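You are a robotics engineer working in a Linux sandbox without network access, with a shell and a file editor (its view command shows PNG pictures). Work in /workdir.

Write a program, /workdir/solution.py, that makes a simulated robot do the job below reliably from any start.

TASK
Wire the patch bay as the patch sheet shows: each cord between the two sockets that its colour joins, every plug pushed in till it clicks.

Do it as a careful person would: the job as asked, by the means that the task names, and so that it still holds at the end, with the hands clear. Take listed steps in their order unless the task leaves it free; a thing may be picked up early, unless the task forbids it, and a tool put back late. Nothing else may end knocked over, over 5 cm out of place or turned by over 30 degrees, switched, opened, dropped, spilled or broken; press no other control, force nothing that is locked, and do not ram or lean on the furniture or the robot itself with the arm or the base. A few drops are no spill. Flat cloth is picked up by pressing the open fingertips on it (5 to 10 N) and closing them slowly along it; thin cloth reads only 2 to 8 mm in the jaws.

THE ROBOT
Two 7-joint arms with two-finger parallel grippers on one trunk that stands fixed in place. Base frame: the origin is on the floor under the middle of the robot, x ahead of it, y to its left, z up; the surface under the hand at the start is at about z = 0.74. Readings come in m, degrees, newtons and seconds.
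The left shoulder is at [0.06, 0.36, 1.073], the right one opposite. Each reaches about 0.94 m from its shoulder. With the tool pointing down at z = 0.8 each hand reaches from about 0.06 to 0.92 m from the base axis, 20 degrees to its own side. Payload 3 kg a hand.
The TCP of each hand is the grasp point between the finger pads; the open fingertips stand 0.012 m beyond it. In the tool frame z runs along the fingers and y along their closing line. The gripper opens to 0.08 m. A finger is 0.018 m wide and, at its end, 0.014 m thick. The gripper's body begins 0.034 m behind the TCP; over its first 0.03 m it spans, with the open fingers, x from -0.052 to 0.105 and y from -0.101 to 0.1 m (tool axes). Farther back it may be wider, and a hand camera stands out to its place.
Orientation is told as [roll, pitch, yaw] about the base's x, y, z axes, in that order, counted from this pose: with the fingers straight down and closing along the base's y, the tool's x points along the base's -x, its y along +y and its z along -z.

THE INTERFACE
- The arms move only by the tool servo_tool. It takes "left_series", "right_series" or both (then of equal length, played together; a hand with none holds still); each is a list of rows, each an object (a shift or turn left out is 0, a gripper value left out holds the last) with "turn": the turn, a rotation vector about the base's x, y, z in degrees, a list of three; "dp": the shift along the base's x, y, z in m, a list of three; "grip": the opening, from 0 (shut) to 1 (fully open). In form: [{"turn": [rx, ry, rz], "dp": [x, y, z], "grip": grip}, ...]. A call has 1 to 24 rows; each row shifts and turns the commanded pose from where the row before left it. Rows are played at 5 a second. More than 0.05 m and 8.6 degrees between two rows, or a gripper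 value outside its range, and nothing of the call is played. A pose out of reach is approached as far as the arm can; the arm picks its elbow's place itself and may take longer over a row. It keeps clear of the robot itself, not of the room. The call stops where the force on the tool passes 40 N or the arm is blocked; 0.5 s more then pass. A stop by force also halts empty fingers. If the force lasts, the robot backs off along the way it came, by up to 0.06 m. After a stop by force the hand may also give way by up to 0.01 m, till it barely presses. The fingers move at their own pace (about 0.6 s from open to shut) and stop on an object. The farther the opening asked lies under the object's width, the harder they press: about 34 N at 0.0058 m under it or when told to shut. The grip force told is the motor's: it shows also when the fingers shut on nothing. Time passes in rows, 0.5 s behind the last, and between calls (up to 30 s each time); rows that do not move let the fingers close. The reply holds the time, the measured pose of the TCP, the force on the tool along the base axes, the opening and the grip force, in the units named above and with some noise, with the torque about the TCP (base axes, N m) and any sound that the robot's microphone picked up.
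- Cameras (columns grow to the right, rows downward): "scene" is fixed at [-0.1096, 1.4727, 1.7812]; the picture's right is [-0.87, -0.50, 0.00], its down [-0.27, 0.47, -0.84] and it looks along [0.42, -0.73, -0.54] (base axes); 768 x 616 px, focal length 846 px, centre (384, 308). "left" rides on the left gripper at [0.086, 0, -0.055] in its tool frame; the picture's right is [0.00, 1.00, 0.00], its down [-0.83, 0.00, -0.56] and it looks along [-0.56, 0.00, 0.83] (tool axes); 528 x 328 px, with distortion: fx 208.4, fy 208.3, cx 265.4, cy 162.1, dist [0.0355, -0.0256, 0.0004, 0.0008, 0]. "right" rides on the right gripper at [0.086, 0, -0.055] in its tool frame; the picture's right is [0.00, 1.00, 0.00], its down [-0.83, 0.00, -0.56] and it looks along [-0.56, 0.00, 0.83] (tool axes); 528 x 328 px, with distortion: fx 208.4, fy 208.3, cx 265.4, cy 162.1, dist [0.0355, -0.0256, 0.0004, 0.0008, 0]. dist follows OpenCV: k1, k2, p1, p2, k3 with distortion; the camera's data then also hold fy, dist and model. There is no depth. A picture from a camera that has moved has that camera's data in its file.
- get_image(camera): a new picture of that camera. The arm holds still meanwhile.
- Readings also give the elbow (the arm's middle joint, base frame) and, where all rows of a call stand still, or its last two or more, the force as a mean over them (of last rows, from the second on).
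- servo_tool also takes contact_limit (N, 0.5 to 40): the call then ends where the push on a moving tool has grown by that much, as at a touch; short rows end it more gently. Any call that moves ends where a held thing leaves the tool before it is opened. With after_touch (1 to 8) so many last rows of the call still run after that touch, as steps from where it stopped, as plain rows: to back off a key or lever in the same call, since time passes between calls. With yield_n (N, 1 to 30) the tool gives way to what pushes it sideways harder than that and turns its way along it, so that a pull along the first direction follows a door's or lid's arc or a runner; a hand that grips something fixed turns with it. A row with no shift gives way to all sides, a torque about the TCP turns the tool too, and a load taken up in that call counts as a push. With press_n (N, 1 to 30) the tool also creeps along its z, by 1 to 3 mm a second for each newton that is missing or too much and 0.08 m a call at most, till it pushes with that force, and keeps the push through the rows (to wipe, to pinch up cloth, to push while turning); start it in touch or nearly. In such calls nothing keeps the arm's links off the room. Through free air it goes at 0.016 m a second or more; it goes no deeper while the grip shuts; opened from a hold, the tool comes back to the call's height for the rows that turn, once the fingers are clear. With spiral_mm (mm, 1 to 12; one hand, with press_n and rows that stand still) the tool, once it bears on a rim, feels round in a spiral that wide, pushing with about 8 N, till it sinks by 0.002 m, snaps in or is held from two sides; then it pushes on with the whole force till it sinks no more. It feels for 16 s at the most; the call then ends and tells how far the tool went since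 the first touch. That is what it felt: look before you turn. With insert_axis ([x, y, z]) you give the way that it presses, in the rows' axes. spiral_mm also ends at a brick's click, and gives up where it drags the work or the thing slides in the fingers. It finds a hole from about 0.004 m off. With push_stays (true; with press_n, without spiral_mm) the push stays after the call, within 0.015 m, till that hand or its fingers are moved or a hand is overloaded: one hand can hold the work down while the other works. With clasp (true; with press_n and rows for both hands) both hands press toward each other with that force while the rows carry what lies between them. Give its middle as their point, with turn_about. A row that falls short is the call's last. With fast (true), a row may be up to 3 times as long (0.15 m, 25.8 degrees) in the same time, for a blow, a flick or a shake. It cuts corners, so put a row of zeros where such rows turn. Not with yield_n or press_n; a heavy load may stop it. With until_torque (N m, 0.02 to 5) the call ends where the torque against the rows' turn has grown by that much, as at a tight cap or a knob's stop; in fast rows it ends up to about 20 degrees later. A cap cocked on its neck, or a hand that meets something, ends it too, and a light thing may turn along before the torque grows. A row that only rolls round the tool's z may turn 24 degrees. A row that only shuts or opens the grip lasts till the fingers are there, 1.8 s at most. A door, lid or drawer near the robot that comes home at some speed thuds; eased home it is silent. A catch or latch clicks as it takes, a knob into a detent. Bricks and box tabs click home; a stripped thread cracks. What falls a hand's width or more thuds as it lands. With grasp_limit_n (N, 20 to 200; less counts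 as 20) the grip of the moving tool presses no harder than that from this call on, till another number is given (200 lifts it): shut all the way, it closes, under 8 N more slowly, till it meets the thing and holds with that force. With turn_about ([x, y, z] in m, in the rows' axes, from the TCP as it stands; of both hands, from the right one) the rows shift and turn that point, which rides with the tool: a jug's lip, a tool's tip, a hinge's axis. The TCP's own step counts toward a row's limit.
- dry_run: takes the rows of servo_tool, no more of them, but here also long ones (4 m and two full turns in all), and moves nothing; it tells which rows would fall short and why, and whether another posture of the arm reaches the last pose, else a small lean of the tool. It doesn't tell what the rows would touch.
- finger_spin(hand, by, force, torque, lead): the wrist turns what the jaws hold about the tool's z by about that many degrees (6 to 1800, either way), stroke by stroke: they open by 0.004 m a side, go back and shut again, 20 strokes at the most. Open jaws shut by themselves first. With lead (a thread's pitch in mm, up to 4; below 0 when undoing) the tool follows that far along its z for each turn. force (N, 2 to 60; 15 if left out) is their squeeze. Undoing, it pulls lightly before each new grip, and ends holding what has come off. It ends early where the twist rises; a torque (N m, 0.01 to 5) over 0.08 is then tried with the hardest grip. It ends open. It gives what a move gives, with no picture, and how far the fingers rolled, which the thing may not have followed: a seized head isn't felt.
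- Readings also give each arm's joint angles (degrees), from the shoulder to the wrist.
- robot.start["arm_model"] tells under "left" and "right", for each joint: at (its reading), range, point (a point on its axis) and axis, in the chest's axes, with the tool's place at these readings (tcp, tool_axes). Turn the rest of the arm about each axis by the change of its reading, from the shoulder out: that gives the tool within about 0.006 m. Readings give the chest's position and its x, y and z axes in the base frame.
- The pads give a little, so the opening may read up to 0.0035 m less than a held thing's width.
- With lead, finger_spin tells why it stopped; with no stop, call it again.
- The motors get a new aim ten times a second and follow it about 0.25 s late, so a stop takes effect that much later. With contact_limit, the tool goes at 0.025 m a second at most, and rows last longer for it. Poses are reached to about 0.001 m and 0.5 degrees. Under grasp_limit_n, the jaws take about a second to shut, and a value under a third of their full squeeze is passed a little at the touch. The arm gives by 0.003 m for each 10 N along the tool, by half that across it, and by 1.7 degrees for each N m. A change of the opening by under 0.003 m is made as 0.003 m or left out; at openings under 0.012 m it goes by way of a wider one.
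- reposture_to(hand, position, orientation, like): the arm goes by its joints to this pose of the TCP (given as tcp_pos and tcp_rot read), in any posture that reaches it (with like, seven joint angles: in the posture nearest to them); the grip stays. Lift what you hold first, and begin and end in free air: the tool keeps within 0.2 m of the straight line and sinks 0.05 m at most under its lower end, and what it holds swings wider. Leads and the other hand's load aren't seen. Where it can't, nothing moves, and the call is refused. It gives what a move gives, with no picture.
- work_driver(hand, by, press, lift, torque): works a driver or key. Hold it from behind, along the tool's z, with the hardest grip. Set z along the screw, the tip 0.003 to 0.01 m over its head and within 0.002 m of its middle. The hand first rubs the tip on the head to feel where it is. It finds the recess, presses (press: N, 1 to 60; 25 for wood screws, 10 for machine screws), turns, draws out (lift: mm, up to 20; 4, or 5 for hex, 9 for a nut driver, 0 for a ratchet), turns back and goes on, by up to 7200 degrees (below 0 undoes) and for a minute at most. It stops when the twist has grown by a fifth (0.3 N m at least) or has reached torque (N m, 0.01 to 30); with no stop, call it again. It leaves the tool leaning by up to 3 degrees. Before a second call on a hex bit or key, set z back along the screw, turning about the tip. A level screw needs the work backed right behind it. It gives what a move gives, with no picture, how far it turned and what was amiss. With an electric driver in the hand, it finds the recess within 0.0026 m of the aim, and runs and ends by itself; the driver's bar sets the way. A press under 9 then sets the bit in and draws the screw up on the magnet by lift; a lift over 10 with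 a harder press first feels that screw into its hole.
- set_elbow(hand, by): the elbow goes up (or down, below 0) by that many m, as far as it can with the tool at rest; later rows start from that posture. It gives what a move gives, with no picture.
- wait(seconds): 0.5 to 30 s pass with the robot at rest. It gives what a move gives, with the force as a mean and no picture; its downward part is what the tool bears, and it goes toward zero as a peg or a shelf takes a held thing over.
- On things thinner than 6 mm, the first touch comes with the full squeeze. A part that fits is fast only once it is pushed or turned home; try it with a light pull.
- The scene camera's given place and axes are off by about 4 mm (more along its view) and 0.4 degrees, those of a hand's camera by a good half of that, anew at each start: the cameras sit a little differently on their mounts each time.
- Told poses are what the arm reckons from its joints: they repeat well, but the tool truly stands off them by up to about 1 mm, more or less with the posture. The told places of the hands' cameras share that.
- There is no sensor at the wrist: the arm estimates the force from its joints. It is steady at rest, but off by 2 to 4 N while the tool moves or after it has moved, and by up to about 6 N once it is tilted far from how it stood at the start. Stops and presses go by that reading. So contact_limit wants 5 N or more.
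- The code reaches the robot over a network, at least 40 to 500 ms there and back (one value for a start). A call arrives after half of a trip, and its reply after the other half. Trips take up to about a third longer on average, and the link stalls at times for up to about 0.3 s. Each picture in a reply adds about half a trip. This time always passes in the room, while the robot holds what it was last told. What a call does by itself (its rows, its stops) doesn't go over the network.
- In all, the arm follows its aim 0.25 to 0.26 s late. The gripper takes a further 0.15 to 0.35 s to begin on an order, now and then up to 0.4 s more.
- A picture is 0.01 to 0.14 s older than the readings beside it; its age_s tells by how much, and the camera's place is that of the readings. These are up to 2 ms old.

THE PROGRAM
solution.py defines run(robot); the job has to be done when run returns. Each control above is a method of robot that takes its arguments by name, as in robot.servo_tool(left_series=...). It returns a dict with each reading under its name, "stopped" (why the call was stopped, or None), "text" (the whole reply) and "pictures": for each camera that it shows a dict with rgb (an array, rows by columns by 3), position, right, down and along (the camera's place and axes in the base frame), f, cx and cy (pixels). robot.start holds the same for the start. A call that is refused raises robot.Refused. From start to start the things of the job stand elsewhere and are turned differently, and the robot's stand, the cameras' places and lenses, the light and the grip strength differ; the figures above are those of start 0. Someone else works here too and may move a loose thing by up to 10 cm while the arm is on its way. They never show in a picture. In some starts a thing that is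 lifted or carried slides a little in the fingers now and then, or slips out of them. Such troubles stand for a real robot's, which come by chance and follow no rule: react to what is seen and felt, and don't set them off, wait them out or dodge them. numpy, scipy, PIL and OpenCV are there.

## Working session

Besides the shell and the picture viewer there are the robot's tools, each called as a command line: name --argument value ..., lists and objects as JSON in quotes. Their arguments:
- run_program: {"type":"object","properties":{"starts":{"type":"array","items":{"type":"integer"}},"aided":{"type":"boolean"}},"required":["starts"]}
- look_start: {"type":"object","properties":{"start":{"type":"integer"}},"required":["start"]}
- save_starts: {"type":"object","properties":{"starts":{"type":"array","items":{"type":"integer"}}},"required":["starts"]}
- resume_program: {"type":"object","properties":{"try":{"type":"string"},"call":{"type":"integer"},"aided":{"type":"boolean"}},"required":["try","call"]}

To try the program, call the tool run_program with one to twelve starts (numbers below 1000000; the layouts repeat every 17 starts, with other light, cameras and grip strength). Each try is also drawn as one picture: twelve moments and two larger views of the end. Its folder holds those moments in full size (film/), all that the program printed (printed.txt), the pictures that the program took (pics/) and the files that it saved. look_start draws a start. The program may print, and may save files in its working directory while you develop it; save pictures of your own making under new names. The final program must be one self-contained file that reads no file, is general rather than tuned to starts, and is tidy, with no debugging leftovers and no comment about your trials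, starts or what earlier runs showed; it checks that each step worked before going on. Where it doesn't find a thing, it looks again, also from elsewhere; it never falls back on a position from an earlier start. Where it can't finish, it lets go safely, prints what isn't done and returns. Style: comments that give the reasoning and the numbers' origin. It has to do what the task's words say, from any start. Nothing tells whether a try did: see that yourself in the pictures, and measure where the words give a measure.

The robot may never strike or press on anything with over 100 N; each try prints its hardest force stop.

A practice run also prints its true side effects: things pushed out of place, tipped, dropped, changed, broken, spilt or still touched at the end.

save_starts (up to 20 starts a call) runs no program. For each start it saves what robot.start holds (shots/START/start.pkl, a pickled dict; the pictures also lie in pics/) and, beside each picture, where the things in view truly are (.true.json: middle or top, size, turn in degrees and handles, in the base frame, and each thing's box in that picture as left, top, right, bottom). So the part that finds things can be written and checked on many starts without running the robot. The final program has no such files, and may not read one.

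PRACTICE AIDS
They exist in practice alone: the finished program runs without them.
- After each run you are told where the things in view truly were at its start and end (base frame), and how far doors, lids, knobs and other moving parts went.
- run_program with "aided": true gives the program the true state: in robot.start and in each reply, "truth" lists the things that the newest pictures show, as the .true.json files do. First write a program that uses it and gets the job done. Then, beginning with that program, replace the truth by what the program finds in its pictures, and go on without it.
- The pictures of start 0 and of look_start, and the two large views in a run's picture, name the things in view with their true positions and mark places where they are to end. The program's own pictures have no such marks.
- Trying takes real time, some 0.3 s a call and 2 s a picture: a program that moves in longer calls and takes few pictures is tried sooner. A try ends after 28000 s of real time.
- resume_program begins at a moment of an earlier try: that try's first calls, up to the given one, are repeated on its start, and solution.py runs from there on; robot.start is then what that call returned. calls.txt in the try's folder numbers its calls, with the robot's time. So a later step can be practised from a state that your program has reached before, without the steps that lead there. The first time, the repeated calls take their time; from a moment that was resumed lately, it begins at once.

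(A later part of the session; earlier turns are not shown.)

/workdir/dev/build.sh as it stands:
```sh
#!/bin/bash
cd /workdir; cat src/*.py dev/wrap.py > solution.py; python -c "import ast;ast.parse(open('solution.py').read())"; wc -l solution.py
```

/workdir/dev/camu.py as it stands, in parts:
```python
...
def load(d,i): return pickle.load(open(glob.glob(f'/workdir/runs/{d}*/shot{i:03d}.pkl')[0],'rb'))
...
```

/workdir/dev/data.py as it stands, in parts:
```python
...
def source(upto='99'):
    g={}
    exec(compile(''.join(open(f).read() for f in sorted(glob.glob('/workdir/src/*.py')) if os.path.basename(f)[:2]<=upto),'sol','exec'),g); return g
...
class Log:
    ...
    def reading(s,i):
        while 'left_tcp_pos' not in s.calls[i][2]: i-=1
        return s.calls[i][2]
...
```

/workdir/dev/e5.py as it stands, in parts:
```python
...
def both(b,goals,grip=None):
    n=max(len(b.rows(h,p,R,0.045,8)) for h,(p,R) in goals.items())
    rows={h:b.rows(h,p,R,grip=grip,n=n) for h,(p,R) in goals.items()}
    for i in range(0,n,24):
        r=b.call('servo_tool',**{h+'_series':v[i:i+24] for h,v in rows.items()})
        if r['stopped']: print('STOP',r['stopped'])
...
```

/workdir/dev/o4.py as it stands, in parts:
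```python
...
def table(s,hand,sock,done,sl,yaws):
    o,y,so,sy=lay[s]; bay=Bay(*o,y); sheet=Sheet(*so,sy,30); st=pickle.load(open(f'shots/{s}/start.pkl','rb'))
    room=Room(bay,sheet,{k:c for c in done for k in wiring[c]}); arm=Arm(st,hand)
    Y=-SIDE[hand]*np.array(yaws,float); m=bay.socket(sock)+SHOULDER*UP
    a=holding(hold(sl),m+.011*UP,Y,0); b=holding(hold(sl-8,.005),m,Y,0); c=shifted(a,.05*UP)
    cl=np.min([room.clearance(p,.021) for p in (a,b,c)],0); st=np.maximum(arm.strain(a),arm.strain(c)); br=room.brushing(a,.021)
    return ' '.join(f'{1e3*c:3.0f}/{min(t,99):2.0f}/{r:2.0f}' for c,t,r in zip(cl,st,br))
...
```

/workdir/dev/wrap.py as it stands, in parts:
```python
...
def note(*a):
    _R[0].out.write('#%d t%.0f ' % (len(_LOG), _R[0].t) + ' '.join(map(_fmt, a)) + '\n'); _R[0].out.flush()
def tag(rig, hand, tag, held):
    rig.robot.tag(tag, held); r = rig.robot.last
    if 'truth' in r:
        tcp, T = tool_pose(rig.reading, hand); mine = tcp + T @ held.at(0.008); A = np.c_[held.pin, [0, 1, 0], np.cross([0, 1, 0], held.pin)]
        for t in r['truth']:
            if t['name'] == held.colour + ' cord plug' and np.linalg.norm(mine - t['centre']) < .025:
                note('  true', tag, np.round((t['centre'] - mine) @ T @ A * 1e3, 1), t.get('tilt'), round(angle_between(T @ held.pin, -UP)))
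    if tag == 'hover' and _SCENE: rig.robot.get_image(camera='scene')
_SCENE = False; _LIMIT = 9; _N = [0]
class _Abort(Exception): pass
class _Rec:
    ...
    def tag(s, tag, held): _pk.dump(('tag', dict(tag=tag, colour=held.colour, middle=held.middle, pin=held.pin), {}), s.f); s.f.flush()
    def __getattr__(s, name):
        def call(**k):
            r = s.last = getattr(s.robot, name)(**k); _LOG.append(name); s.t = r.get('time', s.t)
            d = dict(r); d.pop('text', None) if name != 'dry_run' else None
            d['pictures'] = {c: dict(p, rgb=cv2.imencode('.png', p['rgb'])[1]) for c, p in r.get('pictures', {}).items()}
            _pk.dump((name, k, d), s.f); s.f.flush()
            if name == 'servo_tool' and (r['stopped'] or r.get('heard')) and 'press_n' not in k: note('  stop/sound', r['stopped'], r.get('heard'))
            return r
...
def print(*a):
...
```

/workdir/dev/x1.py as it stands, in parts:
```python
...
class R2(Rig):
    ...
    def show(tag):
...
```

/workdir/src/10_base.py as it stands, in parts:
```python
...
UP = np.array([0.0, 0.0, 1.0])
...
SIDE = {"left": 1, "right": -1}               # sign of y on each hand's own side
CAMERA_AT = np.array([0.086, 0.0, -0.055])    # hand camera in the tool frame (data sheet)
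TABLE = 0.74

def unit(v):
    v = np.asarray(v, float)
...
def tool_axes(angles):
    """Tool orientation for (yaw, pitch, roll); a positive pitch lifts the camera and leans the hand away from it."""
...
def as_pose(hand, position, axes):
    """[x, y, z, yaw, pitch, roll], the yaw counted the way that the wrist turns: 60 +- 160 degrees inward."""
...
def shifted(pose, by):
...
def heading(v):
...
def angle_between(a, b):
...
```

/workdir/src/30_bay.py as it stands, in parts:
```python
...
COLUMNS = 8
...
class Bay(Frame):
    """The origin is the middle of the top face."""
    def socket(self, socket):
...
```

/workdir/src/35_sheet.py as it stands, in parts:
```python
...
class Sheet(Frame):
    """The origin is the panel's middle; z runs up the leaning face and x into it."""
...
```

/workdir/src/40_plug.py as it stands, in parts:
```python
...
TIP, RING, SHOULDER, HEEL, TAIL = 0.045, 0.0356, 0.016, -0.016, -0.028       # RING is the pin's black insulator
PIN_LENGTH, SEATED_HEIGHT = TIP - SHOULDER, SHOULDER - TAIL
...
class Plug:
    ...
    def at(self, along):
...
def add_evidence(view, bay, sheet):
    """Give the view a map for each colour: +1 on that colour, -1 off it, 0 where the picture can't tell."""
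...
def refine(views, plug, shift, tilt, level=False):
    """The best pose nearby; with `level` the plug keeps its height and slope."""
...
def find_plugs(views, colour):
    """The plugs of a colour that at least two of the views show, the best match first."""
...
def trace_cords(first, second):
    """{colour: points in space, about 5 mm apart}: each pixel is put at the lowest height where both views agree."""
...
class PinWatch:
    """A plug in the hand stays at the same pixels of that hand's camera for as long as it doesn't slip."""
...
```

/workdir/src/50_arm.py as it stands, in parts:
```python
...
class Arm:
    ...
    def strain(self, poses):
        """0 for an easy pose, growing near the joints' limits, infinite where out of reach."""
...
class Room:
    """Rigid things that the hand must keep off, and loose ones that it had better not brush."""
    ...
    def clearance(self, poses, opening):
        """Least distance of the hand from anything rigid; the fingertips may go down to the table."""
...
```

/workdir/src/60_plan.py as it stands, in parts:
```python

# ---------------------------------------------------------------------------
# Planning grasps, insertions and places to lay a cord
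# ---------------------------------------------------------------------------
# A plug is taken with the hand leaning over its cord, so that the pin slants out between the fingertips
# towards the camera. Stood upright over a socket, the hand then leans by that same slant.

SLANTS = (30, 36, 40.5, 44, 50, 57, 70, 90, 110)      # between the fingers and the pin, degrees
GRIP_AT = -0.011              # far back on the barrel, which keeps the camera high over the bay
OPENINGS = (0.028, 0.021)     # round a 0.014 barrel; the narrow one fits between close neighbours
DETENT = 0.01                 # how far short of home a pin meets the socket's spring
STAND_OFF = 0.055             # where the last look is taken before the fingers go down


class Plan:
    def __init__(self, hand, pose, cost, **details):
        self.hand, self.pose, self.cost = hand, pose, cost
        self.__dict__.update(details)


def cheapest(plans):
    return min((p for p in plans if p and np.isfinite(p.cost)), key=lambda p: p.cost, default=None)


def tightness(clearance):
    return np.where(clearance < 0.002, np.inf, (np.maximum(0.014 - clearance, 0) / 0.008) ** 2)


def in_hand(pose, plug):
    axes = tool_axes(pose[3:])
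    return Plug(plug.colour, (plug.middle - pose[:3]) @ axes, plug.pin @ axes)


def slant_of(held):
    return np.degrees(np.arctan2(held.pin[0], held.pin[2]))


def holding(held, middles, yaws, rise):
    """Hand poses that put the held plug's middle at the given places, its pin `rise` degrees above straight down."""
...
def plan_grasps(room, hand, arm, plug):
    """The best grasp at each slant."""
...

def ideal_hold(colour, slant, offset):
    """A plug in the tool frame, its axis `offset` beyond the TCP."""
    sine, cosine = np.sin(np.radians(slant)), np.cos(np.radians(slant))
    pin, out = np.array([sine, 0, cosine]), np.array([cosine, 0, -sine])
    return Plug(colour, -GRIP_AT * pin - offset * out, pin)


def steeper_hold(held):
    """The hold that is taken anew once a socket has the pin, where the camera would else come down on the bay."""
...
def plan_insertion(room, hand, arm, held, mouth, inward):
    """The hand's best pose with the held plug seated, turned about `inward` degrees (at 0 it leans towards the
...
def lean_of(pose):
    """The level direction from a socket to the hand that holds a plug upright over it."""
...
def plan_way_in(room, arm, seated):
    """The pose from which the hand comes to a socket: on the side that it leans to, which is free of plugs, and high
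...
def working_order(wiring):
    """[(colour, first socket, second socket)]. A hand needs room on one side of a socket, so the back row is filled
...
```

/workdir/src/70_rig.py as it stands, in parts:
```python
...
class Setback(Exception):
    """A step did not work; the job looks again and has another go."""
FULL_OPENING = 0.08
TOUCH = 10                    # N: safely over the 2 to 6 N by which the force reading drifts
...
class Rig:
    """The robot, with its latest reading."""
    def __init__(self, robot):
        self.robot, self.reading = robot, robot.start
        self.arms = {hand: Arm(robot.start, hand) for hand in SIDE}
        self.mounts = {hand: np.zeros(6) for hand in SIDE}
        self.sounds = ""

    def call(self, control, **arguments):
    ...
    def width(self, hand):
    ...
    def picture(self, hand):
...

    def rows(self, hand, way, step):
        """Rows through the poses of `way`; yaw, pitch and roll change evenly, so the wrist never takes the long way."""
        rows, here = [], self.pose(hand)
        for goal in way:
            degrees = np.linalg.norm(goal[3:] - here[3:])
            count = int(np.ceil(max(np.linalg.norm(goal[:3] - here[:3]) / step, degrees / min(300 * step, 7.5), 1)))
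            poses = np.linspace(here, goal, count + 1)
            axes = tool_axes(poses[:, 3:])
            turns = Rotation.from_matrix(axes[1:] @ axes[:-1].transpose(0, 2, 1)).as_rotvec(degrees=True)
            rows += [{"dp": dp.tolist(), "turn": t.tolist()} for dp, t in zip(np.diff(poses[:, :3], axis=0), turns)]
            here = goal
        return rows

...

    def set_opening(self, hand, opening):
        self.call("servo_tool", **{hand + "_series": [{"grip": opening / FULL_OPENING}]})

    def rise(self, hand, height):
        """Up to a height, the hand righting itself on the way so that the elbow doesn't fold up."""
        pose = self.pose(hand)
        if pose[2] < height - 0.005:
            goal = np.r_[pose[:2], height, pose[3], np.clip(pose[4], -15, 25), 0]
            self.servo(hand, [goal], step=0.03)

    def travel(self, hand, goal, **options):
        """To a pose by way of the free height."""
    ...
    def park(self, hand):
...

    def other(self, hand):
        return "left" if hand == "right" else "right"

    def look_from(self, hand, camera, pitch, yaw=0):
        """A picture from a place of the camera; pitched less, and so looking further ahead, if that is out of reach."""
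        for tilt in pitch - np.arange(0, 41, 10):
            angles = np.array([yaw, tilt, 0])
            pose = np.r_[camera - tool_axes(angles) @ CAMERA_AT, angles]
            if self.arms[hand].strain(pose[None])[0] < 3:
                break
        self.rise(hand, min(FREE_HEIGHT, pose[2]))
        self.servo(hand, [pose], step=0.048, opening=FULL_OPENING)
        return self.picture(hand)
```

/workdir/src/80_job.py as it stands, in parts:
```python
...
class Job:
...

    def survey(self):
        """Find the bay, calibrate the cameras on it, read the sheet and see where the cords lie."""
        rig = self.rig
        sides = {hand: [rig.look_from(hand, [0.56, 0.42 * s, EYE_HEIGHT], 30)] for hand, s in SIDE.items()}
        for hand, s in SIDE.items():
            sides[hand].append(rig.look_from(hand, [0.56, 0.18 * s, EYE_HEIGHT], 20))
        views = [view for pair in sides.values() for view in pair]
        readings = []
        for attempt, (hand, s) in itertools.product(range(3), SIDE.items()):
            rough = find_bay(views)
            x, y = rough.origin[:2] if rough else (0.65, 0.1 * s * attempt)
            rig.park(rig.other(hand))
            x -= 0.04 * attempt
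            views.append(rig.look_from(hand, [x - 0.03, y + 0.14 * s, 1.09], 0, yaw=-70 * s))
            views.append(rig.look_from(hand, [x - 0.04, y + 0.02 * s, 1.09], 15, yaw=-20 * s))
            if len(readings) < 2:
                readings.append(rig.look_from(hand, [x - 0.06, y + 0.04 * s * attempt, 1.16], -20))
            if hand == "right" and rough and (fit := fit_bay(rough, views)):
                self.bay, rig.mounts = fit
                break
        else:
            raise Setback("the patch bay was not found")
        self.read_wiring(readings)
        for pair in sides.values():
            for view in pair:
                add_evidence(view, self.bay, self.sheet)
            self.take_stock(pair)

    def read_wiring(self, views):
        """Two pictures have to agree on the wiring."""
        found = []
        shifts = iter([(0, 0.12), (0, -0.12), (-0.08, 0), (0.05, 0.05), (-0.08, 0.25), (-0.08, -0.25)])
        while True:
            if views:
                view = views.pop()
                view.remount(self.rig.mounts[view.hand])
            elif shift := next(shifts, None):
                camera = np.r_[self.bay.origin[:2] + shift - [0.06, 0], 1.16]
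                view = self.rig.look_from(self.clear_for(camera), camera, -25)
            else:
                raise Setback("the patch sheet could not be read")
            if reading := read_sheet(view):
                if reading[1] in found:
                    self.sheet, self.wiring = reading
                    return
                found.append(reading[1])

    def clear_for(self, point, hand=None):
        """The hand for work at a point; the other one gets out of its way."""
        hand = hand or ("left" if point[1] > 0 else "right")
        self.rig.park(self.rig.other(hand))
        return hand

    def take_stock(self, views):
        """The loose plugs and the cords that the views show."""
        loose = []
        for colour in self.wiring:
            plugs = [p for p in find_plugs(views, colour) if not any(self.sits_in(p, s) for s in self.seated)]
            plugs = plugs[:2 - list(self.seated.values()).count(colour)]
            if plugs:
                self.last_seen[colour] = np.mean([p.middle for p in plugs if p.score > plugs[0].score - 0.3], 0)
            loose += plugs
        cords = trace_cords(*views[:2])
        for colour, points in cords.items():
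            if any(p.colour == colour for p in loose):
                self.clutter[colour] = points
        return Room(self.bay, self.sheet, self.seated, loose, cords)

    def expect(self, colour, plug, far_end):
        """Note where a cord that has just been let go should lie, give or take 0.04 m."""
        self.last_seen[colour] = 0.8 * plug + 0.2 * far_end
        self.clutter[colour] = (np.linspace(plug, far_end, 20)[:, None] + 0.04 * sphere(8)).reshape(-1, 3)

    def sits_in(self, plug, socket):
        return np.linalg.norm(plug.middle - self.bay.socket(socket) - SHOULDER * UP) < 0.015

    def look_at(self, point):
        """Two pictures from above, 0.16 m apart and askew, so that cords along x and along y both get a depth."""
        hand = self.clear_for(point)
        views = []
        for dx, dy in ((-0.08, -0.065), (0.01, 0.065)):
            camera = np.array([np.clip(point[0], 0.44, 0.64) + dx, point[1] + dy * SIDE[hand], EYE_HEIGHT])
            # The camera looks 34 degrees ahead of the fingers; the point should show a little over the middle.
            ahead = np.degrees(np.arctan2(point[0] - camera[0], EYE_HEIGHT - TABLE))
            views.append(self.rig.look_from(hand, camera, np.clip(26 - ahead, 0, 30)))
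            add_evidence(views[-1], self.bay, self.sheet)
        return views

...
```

```bash
cd /workdir && python - <<'EOF'
s=open('src/70_rig.py').read()
a=s.index('    def rows(self'); b=s.index('    def set_opening')
s=s[:a]+'''    def series(self, ways, step):
        """Rows that take the hands through their poses together. Yaw, pitch and roll change evenly, so a wrist never
        takes the long way round."""
        series = {hand: [] for hand in ways}
        stops = np.array([[self.pose(hand), *way] for hand, way in ways.items()]).swapaxes(0, 1)
        for here, goal in zip(stops, stops[1:]):
            metres, degrees = (np.linalg.norm(part, axis=1).max() for part in np.hsplit(goal - here, 2))
            count = int(np.ceil(max(metres / step, degrees / min(300 * step, 7.5), 1)))
            for hand, poses in zip(ways, np.linspace(here, goal, count + 1, axis=1)):
                axes = tool_axes(poses[:, 3:])
                turns = Rotation.from_matrix(axes[1:] @ axes[:-1].transpose(0, 2, 1)).as_rotvec(degrees=True)
                series[hand] += [{"dp": dp.tolist(), "turn": t.tolist()} for dp, t in zip(np.diff(poses[:, :3], axis=0), turns)]
        return series

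    def play(self, ways, step=0.04, opening=None, **options):
        """Play {hand: poses}; returns why it was stopped, or None."""
        series = self.series(ways, step)
        for rows in series.values():
            if opening is not None:
                rows[0]["grip"] = opening / FULL_OPENING
        for first in range(0, len(rows), 24):
            part = {hand + "_series": rows[first:first + 24] for hand, rows in series.items()}
            if stopped := self.call("servo_tool", **part, **options)["stopped"]:
                return stopped
        return None

    def servo(self, hand, *way, **options):
        return self.play({hand: way}, **options)

    def miss(self, hand, goal):
        """How far the hand is from a pose, a degree counting as 1 mm (as it does at a held plug's tip)."""
        here = self.pose(hand)
        turned = Rotation.from_matrix(tool_axes(here[3:]) @ tool_axes(goal[3:]).T).magnitude()
        return max(np.linalg.norm(here[:3] - goal[:3]), np.degrees(turned) / 1000)

    def go(self, ways, within=0.004, **options):
        """Go along ways that ought to be free."""
        stopped = self.play(ways, **options)
        for _ in range(2):
            if not stopped and (short := {h: way[-1:] for h, way in ways.items() if self.miss(h, way[-1]) > within}):
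                stopped = self.play(short, step=0.02)
        for hand, way in ways.items():
            if stopped or self.miss(hand, way[-1]) > within + 0.002:
                note("short", hand, self.pose(hand), way[-1], self.reading[hand + "_joint angles"])
                raise Setback(f"the {hand} hand did not arrive ({stopped or 'out of reach'})")

    def move(self, hand, *way, **options):
        self.go({hand: way}, **options)

'''+s[b:]
s=s.replace("self.servo(hand, [goal], step=0.03)","self.servo(hand, goal, step=0.03)").replace("self.servo(hand, [pose], step=0.048","self.servo(hand, pose, step=0.048")
s=s.replace('''    def other(self, hand):
        return "left" if hand == "right" else "right"

''','')
s=s.replace('''        self.sounds = ""
''','''        self.sounds = ""
''')
open('src/70_rig.py','w').write(s)
s=open('src/10_base.py').read()
s=s.replace('''CAMERA_AT =''','''OTHER = {"left": "right", "right": "left"}
CAMERA_AT =''').replace('''TABLE = 0.74''','''CAMERA_ALONG = np.array([-0.56, 0.0, 0.83])
TABLE = 0.74''')
open('src/10_base.py','w').write(s)

s=open('src/60_plan.py').read()
s=s.replace('''def ideal_hold(colour, slant, offset):''','''def plan_hanging_grasp(room, hand, arm, plug):
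    """The grasp on a plug that stands on its tip, from the hand's own side."""
    held = ideal_hold(plug.colour, HANGING_SLANT, 0.006)
    turns = np.arange(45, 121, 7.5)
    across = unit(np.cross(plug.pin, lean_of(np.outer(-SIDE[hand] * turns, [0, 0, 0, 1]))))    # the closing line
    outs = np.cross(across, plug.pin)
    axes = np.stack([np.broadcast_to(plug.pin, outs.shape), across, outs], -1) @ [
        held.pin, [0, 1, 0], np.cross([0, 1, 0], held.pin)]
    poses = as_pose(hand, plug.middle - axes @ held.middle, axes)
    way = poses, shifted(poses, STAND_OFF * outs)
    cost = (tightness(np.min([room.clearance(p, WIDE) for p in way], 0)) + np.mean([arm.strain(p) for p in way], 0)
            + ((turns - 90) / 30) ** 2 + (poses[:, 5] / 25) ** 2)
    return cheapest(Plan(hand, pose, c, plug=plug, out=out, opening=WIDE) for pose, c, out in zip(poses, cost, outs))


def ideal_hold(colour, slant, offset):''')
s=s.replace("DETENT = 0.01 ","WIDE = 0.04\nHANGING_SLANT = 38\nDETENT = 0.01 ")
open('src/60_plan.py','w').write(s)

s=open('src/80_job.py').read()
a=s.index('    def read_wiring'); b=s.index('    def clear_for')
read_wiring=s[a:b]
a=s.index('    def survey'); b=s.index('    def read_wiring')
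survey=s[a:b].replace('rig.other(hand)','OTHER[hand]')
new='''

# ---------------------------------------------------------------------------
# The job
# ---------------------------------------------------------------------------
# A cord is springy, and with one end plugged in its other end would come to rest where no hand has room. So both
# plugs are taken first: one hand picks a plug up and lets the cord hang, and the other hand takes the hanging plug.

EYE_HEIGHT = 1.12             # of a camera that looks down on the cords, its fingers at the free height
HANG_HEIGHT = 1.19            # TCP height at which a cord's free plug hangs clear of the table
HANG_OFFSET = 0.075           # how far the stiff cord holds that plug out from under the hand
HELD_WIDTH = (0.0105, 0.0155)  # the jaws on a barrel: 0.014 less the pads' give
STEEPEST = 47                 # the most slant with which a plug can be put in
MOST_GOES = 30                # steps for one cord; it takes four if all goes well


class Hold:
    """A plug in a hand; `plug` is in the tool frame, and `sure` tells whether that is good enough to plug it in."""

    def __init__(self, plug):
        self.plug, self.watch, self.sure = plug, None, slant_of(plug) < STEEPEST


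class Job:
    def __init__(self, robot):
        self.rig = Rig(robot)
        self.bay = self.sheet = self.wiring = None
        self.seated = {}          # socket: colour
        self.holds = {}           # hand: Hold
        self.last_seen = {}       # colour: where to look first for its loose plugs
        self.failed = []          # grasps that did not work

    # -- Looking --------------------------------------------------------------

'''+survey+read_wiring+'''    def clear_for(self, point, hand=None):
        """The hand for work at a point; the other one gets out of its way."""
        hand = hand or ("left" if point[1] > 0 else "right")
        self.rig.park(OTHER[hand])
        return hand

    def bare_room(self):
        return Room(self.bay, self.sheet, self.seated)

    def take_stock(self, views):
        """The loose plugs and the cords that the views show."""
        loose = []
        for colour in self.wiring:
            if free_ends := 2 - list(self.seated.values()).count(colour):
                plugs = self.loose_plugs(views, colour)[:free_ends]
                if plugs:
                    self.last_seen[colour] = np.mean([p.middle for p in plugs if p.score > plugs[0].score - 0.3], 0)
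                loose += plugs
        return Room(self.bay, self.sheet, self.seated, loose, trace_cords(*views[:2]))

    def loose_plugs(self, views, colour):
        return [plug for plug in find_plugs(views, colour) if all(
            np.linalg.norm(plug.middle - self.bay.socket(s) - SHOULDER * UP) > 0.015 for s in self.seated)]

    def look_at(self, point):
        """Two pictures from above, 0.16 m apart and askew, so that cords along x and along y both get a depth."""
        hand = self.clear_for(point)
        views = []
        for dx, dy in ((-0.08, -0.065), (0.01, 0.065)):
            camera = np.array([np.clip(point[0], 0.44, 0.64) + dx, point[1] + dy * SIDE[hand], EYE_HEIGHT])
            # The camera looks 34 degrees ahead of the fingers; the point should show a little over the middle.
            ahead = np.degrees(np.arctan2(point[0] - camera[0], EYE_HEIGHT - TABLE))
            views.append(self.rig.look_from(hand, camera, np.clip(26 - ahead, 0, 30)))
            add_evidence(views[-1], self.bay, self.sheet)
        return views

    def locate(self, colour):
        """(room, loose plugs of that colour): first where they were last seen, then all over the table."""
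        x, y, _ = self.bay.origin
        search = [(x - 0.1, y + 0.1), (x - 0.1, y - 0.1), (0.5, 0.4), (0.5, -0.4), (0.7, 0.45), (0.7, -0.45),
                  (0.38, 0.1), (0.38, -0.1), (x + 0.08, y)]
        places = ([self.last_seen[colour]] if colour in self.last_seen else []) + [np.array(p) for p in search]
        for place in places:
            for _ in range(2):
                room = self.take_stock(self.look_at(place))
                plugs = [p for p in room.loose if p.colour == colour]
                if any(p.score > 0.55 for p in plugs):
                    return room, [p for p in plugs if p.score > 0.55]
                if not plugs:
                    break
                place = plugs[0].middle + [0.03, 0.02, 0]     # a doubtful match: look again, a little from the side
        raise Setback(f"no loose {colour} plug was found")

    def glance(self, hand):
        view = self.rig.picture(hand)
        add_evidence(view, self.bay, self.sheet)
        return view

    # -- Taking hold ----------------------------------------------------------

    def pick(self, colour):
        """Take one of a cord's plugs off the table, after a last look from close by."""
        rig = self.rig
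        room, plugs = self.locate(colour)
        grasps = [g for plug in plugs for hand, arm in rig.arms.items() for g in plan_grasps(room, hand, arm, plug)]
        for grasp in grasps:      # too slanted a hold has to be changed later, and what has failed once may fail again
            grasp.cost += 6 * (grasp.slant > STEEPEST) + max(grasp.slant - SLANTS[2], 0) / 4 * (grasp.slant < STEEPEST)
            grasp.cost += sum(2 + 4 * (abs(grasp.slant - failed.slant) < 20) for failed in self.failed
                              if np.linalg.norm(grasp.plug.middle - failed.plug.middle) < 0.015)
        if not (grasp := cheapest(grasps)):
            raise Setback(f"there is no room to take a {colour} plug")
        note("pick", colour, [(p.middle, heading(p.pin) % 360, p.score) for p in plugs], grasp.hand, grasp.pose[3], grasp.slant, grasp.opening, grasp.cost)
        hand = self.clear_for(None, grasp.hand)
        self.failed.append(grasp)
        rig.travel(hand, shifted(grasp.pose, STAND_OFF * grasp.out), opening=grasp.opening, step=0.035)
        plug = refine([self.glance(hand)], grasp.plug, 0.003, 0.08, level=True)       # one picture can't tell the height
        note("close", hand, plug.score, plug.middle - grasp.plug.middle, angle_between(plug.pin, grasp.plug.pin))
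        if plug.score < 0.45:
            raise Setback(f"the {colour} plug is no longer where it was")
        grasp = cheapest(g for g in plan_grasps(room, hand, rig.arms[hand], plug)
                         if abs(g.slant - grasp.slant) < 2 and rig.miss(hand, shifted(g.pose, STAND_OFF * g.out)) < 0.035)
        if not grasp:
            raise Setback(f"there is no room to take the {colour} plug")
        self.grip(grasp)
        self.carry({hand: [shifted(grasp.pose, 0.03 * grasp.out + 0.02 * UP)]}, step=0.012)
        self.failed.pop()

    def grip(self, grasp):
        """Put the fingers round a plug, shut them and note how it sits."""
        rig, hand, plug = self.rig, grasp.hand, grasp.plug
        rig.move(hand, shifted(grasp.pose, 0.025 * grasp.out), within=0.0012, step=0.015, opening=grasp.opening)
        stopped = rig.servo(hand, grasp.pose, step=0.005, contact_limit=TOUCH)
        if stopped: note("down", rig.pose(hand) - grasp.pose)
        if rig.miss(hand, grasp.pose) > 0.003:
            raise Setback(f"the fingers met something on their way to the {plug.colour} plug")
        held = in_hand(rig.pose(hand), plug)
        if abs(plug.pin[2]) > 0.5: rig.picture(hand); tag(rig, hand, "open", held)
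        rig.set_opening(hand, 0)
        held = in_hand(rig.pose(hand), plug)
        held.middle[1], held.pin = 0, unit(held.pin * [1, 0, 1])      # closing centres it and lines it up
        hold = self.holds[hand] = Hold(held)
        view = rig.picture(hand)
        watch = PinWatch(view, Plug(plug.colour, view.tcp + view.tool @ held.middle, view.tool @ held.pin))
        note("grip", rig.width(hand), None if watch.first is None else (watch.first - [RING, 0, SHOULDER]) * 1e3)
        tag(rig, hand, "grasped", held)
        if not self.has_plug(hand):
            raise Setback(f"the {hand} hand missed the {plug.colour} plug")
        if watch.first is not None:
            along, aside = watch.first[:2] - [RING + 0.0007, 0]       # the ring's near side shows that much ahead
            hold.sure &= abs(along) < 0.005 and abs(aside) < 0.003
            held.middle += along * held.pin + [0, aside, 0]
            hold.watch = watch

    def has_plug(self, hand):
        return HELD_WIDTH[0] < self.rig.width(hand) < HELD_WIDTH[1]

    def carry(self, ways, step=0.03, within=0.01, **options):
        self.rig.go(ways, step=step, within=within, **options)
        for hand, hold in self.holds.items():
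            self.last_seen[hold.plug.colour] = self.rig.pose(hand)[:3]
            if not self.has_plug(hand):
                raise Setback(f"the {hold.plug.colour} plug slipped out of the {hand} hand")

    def station(self):
        """The spot on the table where cords change hands: a palm's length clear of the bay, in reach of both."""
        return np.array([max(self.bay.origin[0] - 0.2, 0.43), self.bay.origin[1] / 2, TABLE])

    def hang(self, hand):
        """Lift the whole cord, pass in front of the bay and stand its free plug on its tip at the station."""
        here, spot, side = self.rig.pose(hand), self.station(), np.array([0, SIDE[hand], 0])
        slant = slant_of(self.holds[hand].plug)
        pitch = np.clip(40 - slant, -20, 0)
        over = np.r_[(spot + (HANG_OFFSET - 0.015) * side)[:2], HANG_HEIGHT, -90 * SIDE[hand], pitch, 0]
        way = [np.r_[here[:2], max(here[2], 0.95), here[3], (here[4] + pitch) / 2, 0],
               np.r_[(here[0] + 2 * over[0]) / 3, here[1], HANG_HEIGHT, (here[3] + over[3]) / 2, pitch, 0], over]
        self.carry({hand: way}, within=0.02)
        # The tip hangs 0.367 m below the hand, and lower the more the held plug's tail points aside. Set down and
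        # drawn along a little, it stops swinging and leans away from the hand that is to take it.
        down = np.r_[over[:2], TABLE + 0.367 + 0.00065 * (slant + pitch) - 0.012, over[3:]]
        self.carry({hand: [down, shifted(down, 0.03 * side)]}, step=0.012)

    def take_hanging(self):
        """The free hand takes the other end of the cord."""
        rig, (carrier, hold) = self.rig, *self.holds.items()
        hand, colour = OTHER[carrier], hold.plug.colour
        self.clear_for(None, carrier)
        self.hang(carrier)
        spot, views = self.station() + TIP * UP, []
        for inward in (45, 100):
            angles = np.array([-SIDE[hand] * inward, -20, 0])
            axes = tool_axes(angles)
            rig.move(hand, np.r_[spot + 0.02 * UP - axes @ (0.23 * CAMERA_ALONG + CAMERA_AT), angles], within=0.02, opening=FULL_OPENING)
            views.append(self.glance(hand))
        plugs = [p for p in self.loose_plugs(views, colour) if np.linalg.norm(p.middle - spot) < 0.12]
        note("hanging", [(p.middle - spot, p.pin, p.score) for p in plugs])
        if plugs: tag(rig, hand, "far", in_hand(rig.pose(hand), plugs[0]))
        if not plugs or plugs[0].score < 0.45:
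            raise Setback(f"the hanging {colour} plug was not seen")
        room = self.bare_room()
        if not (grasp := plan_hanging_grasp(room, hand, rig.arms[hand], plugs[0])):
            raise Setback(f"the hanging {colour} plug is out of reach")
        rig.move(hand, shifted(grasp.pose, STAND_OFF * grasp.out), opening=grasp.opening, step=0.025)
        plug = refine([*views, self.glance(hand)], grasp.plug, 0.002, 0.06)
        note("close", hand, plug.score, plug.middle - grasp.plug.middle, angle_between(plug.pin, grasp.plug.pin), grasp.pose[3:])
        tag(rig, hand, "near", in_hand(rig.pose(hand), plug))
        if plug.score < 0.45 or not (grasp := plan_hanging_grasp(room, hand, rig.arms[hand], plug)):
            raise Setback(f"the hanging {colour} plug has moved")
        if _SCENE: rig.robot.get_image(camera="scene")
        self.grip(grasp)
        self.carry({hand: [shifted(grasp.pose, 0.04 * UP)]}, step=0.012)
        self.side_by_side()

    def side_by_side(self, height=0.93):
        """The hands that hold the cord go over the station, 0.25 m apart, each leaning to its own side."""
        x, y, _ = self.station()
        self.carry({hand: [np.array([x, y + 0.125 * SIDE[hand], height, -75 * SIDE[hand], -20, 0])] for hand in self.holds},
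                   step=0.025, within=0.02)

    def let_go(self, hand):
        """Stand the held plug on the table and open."""
        rig, plug = self.rig, self.holds[hand].plug
        self.side_by_side()
        pose = rig.pose(hand)
        tip = tool_axes(pose[3:]) @ plug.at(TIP)
        rig.servo(hand, np.r_[pose[:2], TABLE + max(-tip[2], 0.045) + 0.004, pose[3:]], step=0.015)
        self.release(hand, WIDE)

    def release(self, hand, opening):
        """Open, back off along the fingers and on to the leaning side, clear of the cords before the hand rights itself."""
        rig = self.rig
        del self.holds[hand]
        rig.set_opening(hand, opening)
        back = shifted(rig.pose(hand), -0.06 * tool_axes(rig.pose(hand)[3:])[:, 2])
        lean = lean_of(back)
        rig.servo(hand, back, shifted(back, 0.04 * unit([min(lean[0], 0), lean[1], 0]) + 0.04 * UP), step=0.015)
        rig.park(hand)

    # -- Plugging in ----------------------------------------------------------

    def plan(self, hand, held, socket, inward):
        """An insertion with its way in."""
        room, arm = Room(self.bay, self.sheet, {s: c for s, c in self.seated.items() if s != socket}), self.rig.arms[hand]
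        if not (insertion := plan_insertion(room, hand, arm, held, self.bay.socket(socket), inward)):
            raise Setback(f"there is no room to put the {held.colour} plug in")
        insertion.socket, insertion.way_in = socket, plan_way_in(room, arm, insertion.pose)
        note("plan", held.colour, socket, hand, insertion.pose[3], slant_of(held), insertion.regrip, insertion.cost)
        return insertion

    def waiting_pose(self, insertion):
        """Where the other hand holds its end meanwhile: in front, to its own side, and 0.25 m from the socket."""
        side = -SIDE[insertion.hand]
        return np.r_[self.bay.socket(insertion.socket)[:2] + [-0.19, 0.11 * side], 0.94, -35 * side, -15, 0]

    def plug_in_first(self, hand, socket):
        """Both hands bring the cord over the arches of those that are in, and down on either side of them."""
        insertion = self.plan(hand, self.holds[hand].plug, socket, 90)
        low = {hand: insertion.way_in, OTHER[hand]: self.waiting_pose(insertion)}
        self.side_by_side(OVER_ARCHES)
        self.carry({h: [np.r_[pose[:2], OVER_ARCHES, pose[3], -15, 0], pose] for h, pose in low.items()}, step=0.025)
        self.insert(insertion)

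    def plug_in_second(self, hand, socket):
        insertion = self.plan(hand, self.holds[hand].plug, socket, 0)
        self.carry({hand: [insertion.way_in]}, step=0.02)
        self.insert(insertion)

    def insert(self, insertion):
        """From the way in: bring the held plug over its socket and push it home."""
        hand, seated = insertion.hand, insertion.pose
        colour = self.holds[hand].plug.colour
        self.carry({hand: [shifted(seated, 0.06 * UP), shifted(seated, (PIN_LENGTH + 0.01) * UP)]}, step=0.015, within=0.0007)
        if _SCENE: self.rig.robot.get_image(camera="scene")
        self.check_pin(hand)
        self.find_hole(insertion)
        if insertion.regrip:
            self.steepen(hand, insertion.socket)
        self.press_home(hand)
        self.seated[insertion.socket] = colour
        self.release(hand, OPENINGS[1])

    def check_pin(self, hand):
        """A plug that has turned in the fingers would miss its socket, and a push would turn it further."""
        hold = self.holds[hand]
        change = hold.watch.change(self.rig.picture(hand)) if hold.watch else None
        note("pin", None if change is None else change * 1e3)
        if hold.watch: tag(self.rig, hand, "hover", hold.plug)
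        if change is not None:
            ring, _, shoulder = change
            if abs(ring) > 0.0015 or abs(ring - shoulder) > 0.0014:
                hold.sure = False
                raise Setback(f"the {hold.plug.colour} plug has slid in the fingers")

    def find_hole(self, insertion):
        """Feel for the hole till the pin is in as far as the spring. Its place is least sure towards the camera."""
        rig, hand, seated = self.rig, insertion.hand, insertion.pose
        for offset, spiral in ((0, False), (0.004, False), (-0.004, False), (0, True), (0.008, False), (-0.008, False)):
            aim = shifted(seated, offset * lean_of(seated))
            if (here := rig.pose(hand))[2] < seated[2] + PIN_LENGTH + 0.006:
                way = [np.r_[here[:2], seated[2] + PIN_LENGTH + 0.008, here[3:]], shifted(aim, (PIN_LENGTH + 0.008) * UP)]
                self.carry({hand: way}, step=0.008, within=0.0007)
            rig.servo(hand, shifted(aim, DETENT * UP), step=0.003, contact_limit=TOUCH)
            note("peck", offset, (rig.pose(hand) - seated)[2], rig.reading[hand + "_wrist_force"])
            if spiral and rig.pose(hand)[2] > seated[2] + PIN_LENGTH - 0.008:
                self.press(hand, 9)
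            if rig.pose(hand)[2] < seated[2] + PIN_LENGTH - 0.008:
                return
        self.holds[hand].sure = False
        raise Setback(f"the {self.holds[hand].plug.colour} plug did not find its socket")

    def steepen(self, hand, socket):
        """With the pin in its socket: loosen the fingers and take the plug again with the hand more upright."""
        rig, hold = self.rig, self.holds[hand]
        pose = rig.pose(hand)
        middle = pose[:3] + tool_axes(pose[3:]) @ hold.plug.middle
        hold.plug = steeper_hold(hold.plug)
        rig.set_opening(hand, OPENINGS[1])
        rig.servo(hand, holding(hold.plug, np.r_[self.bay.socket(socket)[:2], middle[2]], pose[3], 0), step=0.01)
        rig.set_opening(hand, 0)

    def press(self, hand, force):
        """True if it clicked."""
        before = self.rig.pose(hand)
        reply = self.rig.call("servo_tool", **{hand + "_series": [{}] * 2}, press_n=force, spiral_mm=6, insert_axis=[0, 0, -1])
        note("press", force, reply["stopped"], self.rig.pose(hand) - before, reply.get("heard"))
        return "snap" in str(reply.get("heard", ""))

    def press_home(self, hand):
        if not any(self.has_plug(hand) and self.press(hand, force) for force in (22, 28, 30)):
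            self.holds[hand].sure = False
            raise Setback(f"the {self.holds[hand].plug.colour} plug did not click")

    # -- The whole job --------------------------------------------------------

    def advance(self, colour, first, second):
        """One step towards wiring a cord."""
        lead = "left" if first[1] < COLUMNS / 2 else "right"      # leans out over its own end of the bay
        unsure = [hand for hand, hold in self.holds.items() if not hold.sure]
        if first in self.seated:
            self.plug_in_second(OTHER[lead], second)
        elif not self.holds:
            self.pick(colour)
        elif len(self.holds) == 1:
            self.take_hanging()
        elif unsure:
            self.let_go(unsure[0])
        else:
            self.plug_in_first(lead, first)

    def recover(self, colour, first):
        for hand in list(self.holds):
            if not self.has_plug(hand):
                del self.holds[hand]
        if first in self.seated or len(self.holds) == 2:
            raise _Abort()
        for hand in SIDE:
            if hand not in self.holds:
                self.rig.servo(hand, shifted(self.rig.pose(hand), 0.06 * lean_of(self.rig.pose(hand)) * (len(self.holds) == 1) + 0.03 * UP), opening=WIDE)
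                self.rig.park(hand)

    def wire(self):
        for colour, first, second in working_order(self.wiring):
            for _ in range(MOST_GOES):
                if second in self.seated:
                    break
                try:
                    self.advance(colour, first, second)
                except Setback as setback:
                    print(f"Trying again: {setback}.")
                    self.recover(colour, first)


def run(robot):
    job = Job(robot)
    try:
        job.survey()
        job.wire()
    except Setback as setback:
        print(f"Stopped: {setback}.")
    for hand in SIDE:
        job.rig.park(hand)
'''
new=new.replace("MOST_GOES = 30 ","OVER_ARCHES = 1.07            # TCP height at which a held plug's tip clears the cords that are in\nMOST_GOES = 30 ")
open('src/80_job.py','w').write(new)
s=open('dev/wrap.py').read()
s=s.replace("    if tag == 'hover' and _SCENE: rig.robot.get_image(camera='scene')\n","").replace("_SCENE = False; _LIMIT = 9","_SCENE = True; _LIMIT = 5")
s=s.replace("s.t = r.get('time', s.t)\n","s.t = r.get('time', s.t)\n            if s.t > 1800: raise _Abort()\n")
open('dev/wrap.py','w').write(s)
EOF
bash dev/build.sh; cat > dev/o6.py <<'EOF'
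from data import *
G=source(); globals().update({k:v for k,v in G.items() if not k.startswith('__')})
lay,wiring=pickle.load(open('dev/lay.pkl','rb'))
for s in (0,3,8,11,13):
    o,y,so,sy=lay[s]
    class R: start=pickle.load(open(f'shots/{s}/start.pkl','rb'))
    j=Job(R); j.bay=Bay(*o,y); j.sheet=Sheet(*so,sy,30); spot=j.station(); room=j.bare_room()
    for hand,sd in SIDE.items():
        arm=j.rig.arms[hand]; P=[]
        for z in (HANG_HEIGHT,1.12): P.append(np.r_[spot[0],spot[1]+.075*sd,z,-90*sd,0,0])
        for inward in (45,100):
            angles = np.array([-sd * inward, -20, 0]); axes = tool_axes(angles)
            P.append(np.r_[spot + .065 * UP - axes @ (0.23 * CAMERA_ALONG + CAMERA_AT), angles])
        g=plan_hanging_grasp(room,hand,arm,Plug('x',spot+.045*UP,[0,.15*sd,-1])); P.append(g.pose)
        for z in (.93,1.07): P.append(np.array([spot[0],spot[1]+.125*sd,z,-75*sd,-20,0]))
        for c,a,b in working_order(wiring):
            if (a[1]<4)!=(hand=='left'): P.append(j.waiting_pose(Plan(OTHER[hand],0,0,socket=a)))
        P=np.array(P); print(s,hand,arm.strain(P).round(1),g.pose[3:].round(),room.clearance(P,.04).min().round(3))
EOF
python dev/o6.py
```

```text
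1571 solution.py
0 left [0.  0.  1.4 0.1 0.4 0.3 0.  0.1 0.  0. ] [-97. -30.  -1.] 0.038
0 right [0.  0.  0.1 0.1 0.1 0.1 0.  0.  0.  0. ] [ 90. -29.   0.] 0.043
3 left [0.  0.  0.  0.1 0.1 0.1 0.  0.  0.  0. ] [-90. -29.   0.] 0.043
3 right [0.  0.  0.2 0.1 0.2 0.1 0.  0.  0.  0. ] [ 90. -29.   0.] 0.043
8 left [0.  0.  0.1 0.1 0.1 0.1 0.  0.  0.  0. ] [-90. -29.   0.] 0.043
8 right [0.  0.  1.4 0.1 0.4 0.3 0.  0.1 0.  0. ] [ 97. -30.   1.] 0.038
11 left [0.  0.  0.7 0.1 0.4 0.3 0.  0.  0.  0. ] [-97. -30.  -1.] 0.028
11 right [0.  0.  1.7 0.1 0.5 0.6 0.1 0.4 0.  0. ] [ 97. -30.   1.] 0.028
13 left [0.  0.  3.  0.1 0.5 1.  0.1 1.2 0.9 0.1] [-97. -30.  -1.] 0.029
13 right [0.  0.  0.1 0.1 0.1 0.1 0.  0.  0.1 0.1] [ 90. -29.   0.] 0.032
```

run_program --starts '[0,3,11,13]' --aided true

```text
start 0: the program ran to its end; ended at 196 s after 124 calls; force stops 0; side effects: pb green a is still touched; pb green cord is still touched; picture: runs/013_start0/film.png
truly, at the start (base frame, m): green patch cord middle [0.548, 0.263, 0.744]; green cord plug middle [0.44, 0.234, 0.747], turned 58.0 degrees; green cord plug middle [0.463, 0.269, 0.747], turned 63.0 degrees; red patch cord middle [0.63, 0.46, 0.743]; red cord plug middle [0.514, 0.408, 0.747], turned -76.0 degrees; red cord plug middle [0.503, 0.448, 0.747], turned 105.0 degrees; white patch cord middle [0.813, 0.55, 0.743]; white cord plug middle [0.686, 0.532, 0.747], turned 90.0 degrees; white cord plug middle [0.687, 0.574, 0.747], turned -92.0 degrees; blue patch cord middle [0.606, -0.113, 0.744]; blue cord plug middle [0.493, -0.139, 0.747], turned -68.0 degrees; blue cord plug middle [0.477, -0.101, 0.747], turned 113.0 degrees; orange patch cord middle [0.604, -0.218, 0.743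]; orange cord plug middle [0.487, -0.268, 0.747], turned -77.0 degrees; orange cord plug middle [0.477, -0.228, 0.747], turned 104.0 degrees; yellow patch cord middle [0.585, -0.418, 0.743]
truly, at the end (base frame, m): green patch cord middle [0.49, 0.117, 0.99]; green cord plug middle [0.46, 0.147, 1.101], turned -82.0 degrees; green cord plug middle [0.489, 0.131, 0.794], turned -116.0 degrees; red patch cord middle [0.63, 0.46, 0.743]; red cord plug middle [0.514, 0.408, 0.747], turned -76.0 degrees; red cord plug middle [0.503, 0.448, 0.747], turned 105.0 degrees; white patch cord middle [0.813, 0.55, 0.743]; white cord plug middle [0.686, 0.532, 0.747], turned 90.0 degrees; white cord plug middle [0.687, 0.574, 0.747], turned -92.0 degrees; orange cord plug middle [0.487, -0.268, 0.747], turned -77.0 degrees; orange cord plug middle [0.477, -0.228, 0.747], turned 104.0 degrees; patch sheet middle [0.928, 0.077, 0.873], turned -101.0 degrees
aborted

start 3: the program ran to its end; ended at 156 s after 100 calls; force stops 0; side effects: pb green a is still touched; picture: runs/013_start3/film.png
truly, at the start (base frame, m): green patch cord middle [0.703, 0.161, 0.744]; green cord plug middle [0.579, 0.139, 0.747], turned -114.0 degrees; green cord plug middle [0.596, 0.178, 0.747], turned -114.0 degrees; red patch cord middle [0.69, 0.292, 0.743]; red cord plug middle [0.575, 0.237, 0.747], turned -74.0 degrees; red cord plug middle [0.563, 0.277, 0.747], turned 107.0 degrees; white patch cord middle [0.654, 0.388, 0.743]; white cord plug middle [0.528, 0.364, 0.747], turned 92.0 degrees; white cord plug middle [0.527, 0.406, 0.747], turned -89.0 degrees; blue patch cord middle [0.632, -0.269, 0.743]; blue cord plug middle [0.523, -0.301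, 0.747], turned -63.0 degrees; blue cord plug middle [0.504, -0.264, 0.747], turned 117.0 degrees; orange patch cord middle [0.768, -0.425, 0.743]; orange cord plug middle [0.64, -0.419, 0.747], turned -102.0 degrees; orange cord plug middle [0.649, -0.378, 0.747], turned 79.0 degrees; yellow patch cord middle [0.657, -0.422, 0.744]
truly, at the end (base frame, m): green patch cord middle [0.556, 0.023, 0.986]; green cord plug middle [0.511, 0.076, 1.145], turned 170.0 degrees; green cord plug middle [0.593, 0.053, 0.783], turned 156.0 degrees; red patch cord middle [0.69, 0.292, 0.743]; red cord plug middle [0.575, 0.237, 0.747], turned -74.0 degrees; red cord plug middle [0.563, 0.277, 0.747], turned 107.0 degrees; white patch cord middle [0.654, 0.388, 0.743]; white cord plug middle [0.528, 0.364, 0.747], turned 92.0 degrees; white cord plug middle [0.527, 0.406, 0.747], turned -89.0 degrees; blue patch cord middle [0.632, -0.269, 0.743]; blue cord plug middle [0.523, -0.301, 0.747], turned -63.0 degrees; blue cord plug middle [0.504, -0.264, 0.747], turned 117.0 degrees; orange patch cord middle [0.768, -0.425, 0.743]; orange cord plug middle [0.64, -0.419, 0.747], turned -102.0 degrees; orange cord plug middle [0.649, -0.378, 0.747], turned 79.0 degrees; yellow patch cord middle [0.657, -0.422, 0.744]
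aborted

start 11: the program ran to its end; ended at 310 s after 193 calls; force stops 0; side effects: pb blue b is still touched; pb blue cord is still touched; picture: runs/013_start11/film.png
truly, at the start (base frame, m): green patch cord middle [0.702, 0.227, 0.743]; green cord plug middle [0.578, 0.195, 0.747], turned 96.0 degrees; green cord plug middle [0.575, 0.237, 0.747], turned -86.0 degrees; red patch cord middle [0.594, 0.305, 0.743]; red cord plug middle [0.478, 0.251, 0.747], turned -75.0 degrees; red cord plug middle [0.467, 0.291, 0.747], turned 106.0 degrees; white patch cord middle [0.639, 0.447, 0.743]; white cord plug middle [0.522, 0.395, 0.747], turned 105.0 degrees; white cord plug middle [0.512, 0.436, 0.747], turned -76.0 degrees; blue patch cord middle [0.56, -0.325, 0.743]; blue cord plug middle [0.431, -0.311, 0.747], turned -120.0 degrees; blue cord plug middle [0.452, -0.274, 0.747], turned 61.0 degrees; orange patch cord middle [0.628, -0.379, 0.743]; orange cord plug middle [0.502, -0.401, 0.747], turned -90.0 degrees; orange cord plug middle [0.502, -0.359, 0.747], turned 91.0 degrees; yellow patch cord middle [0.513, -0.433, 0.743]
truly, at the end (base frame, m): green patch cord middle [0.643, -0.103, 0.899]; green cord plug middle [0.582, -0.115, 0.796], turned 40.0 degrees; green cord plug middle [0.638, -0.028, 0.796], turned -132.0 degrees; red patch cord middle [0.594, 0.305, 0.743]; red cord plug middle [0.478, 0.251, 0.747], turned -75.0 degrees; red cord plug middle [0.467, 0.291, 0.747], turned 106.0 degrees; white patch cord middle [0.639, 0.447, 0.743]; white cord plug middle [0.522, 0.395, 0.747], turned 105.0 degrees; white cord plug middle [0.512, 0.436, 0.747], turned -76.0 degrees; blue patch cord middle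 [0.4, -0.076, 0.99]; blue cord plug middle [0.398, -0.056, 0.776], turned -38.0 degrees; blue cord plug middle [0.43, -0.127, 1.131], turned 70.0 degrees; orange patch cord middle [0.628, -0.379, 0.743]; orange cord plug middle [0.502, -0.401, 0.747], turned -90.0 degrees; orange cord plug middle [0.502, -0.359, 0.747], turned 91.0 degrees; yellow patch cord middle [0.513, -0.433, 0.743]
aborted

start 13: the program ran to its end; ended at 163 s after 95 calls; force stops 0; side effects: pb green a is still touched; picture: runs/013_start13/film.png
truly, at the start (base frame, m): green patch cord middle [0.509, 0.328, 0.743]; green cord plug middle [0.396, 0.284, 0.747], turned 93.0 degrees; green cord plug middle [0.41, 0.324, 0.747], turned 72.0 degrees; red patch cord middle [0.753, 0.504, 0.743]; red cord plug middle [0.626, 0.486, 0.747], turned -92.0 degrees; red cord plug middle [0.627, 0.528, 0.747], turned 89.0 degrees; white patch cord middle [0.681, 0.6, 0.743]; white cord plug middle [0.554, 0.586, 0.747], turned 87.0 degrees; white cord plug middle [0.557, 0.628, 0.747], turned -94.0 degrees; blue patch cord middle [0.609, -0.092, 0.746]; blue cord plug middle [0.491, -0.063, 0.747], turned -105.0 degrees; blue cord plug middle [0.5, -0.022, 0.747], turned -110.0 degrees; orange patch cord middle [0.544, -0.114, 0.744]; orange cord plug middle [0.434, -0.176, 0.747], turned 82.0 degrees; orange cord plug middle [0.419, -0.141, 0.747], turned 112.0 degrees; yellow patch cord middle [0.486, -0.191, 0.745]
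truly, at the end (base frame, m): green patch cord middle [0.455, 0.117, 0.984]; green cord plug middle [0.429, 0.171, 1.1], turned -93.0 degrees; green cord plug middle [0.455, 0.109, 0.78], turned -143.0 degrees; red patch cord middle [0.753, 0.504, 0.743]; red cord plug middle [0.626, 0.486, 0.747], turned -92.0 degrees; red cord plug middle [0.627, 0.528, 0.747], turned 89.0 degrees; white patch cord middle [0.681, 0.6, 0.743]; white cord plug middle [0.554, 0.586, 0.747], turned 87.0 degrees; white cord plug middle [0.557, 0.628, 0.747], turned -94.0 degrees; blue patch cord middle [0.609, -0.092, 0.746]; blue cord plug middle [0.491, -0.063, 0.747], turned -105.0 degrees; blue cord plug middle [0.5, -0.022, 0.747], turned -110.0 degrees; orange patch cord middle [0.544, -0.114, 0.744]; orange cord plug middle [0.434, -0.176, 0.747], turned 82.0 degrees; orange cord plug middle [0.419, -0.141, 0.747], turned 112.0 degrees; yellow patch cord middle [0.486, -0.191, 0.745]
aborted
```

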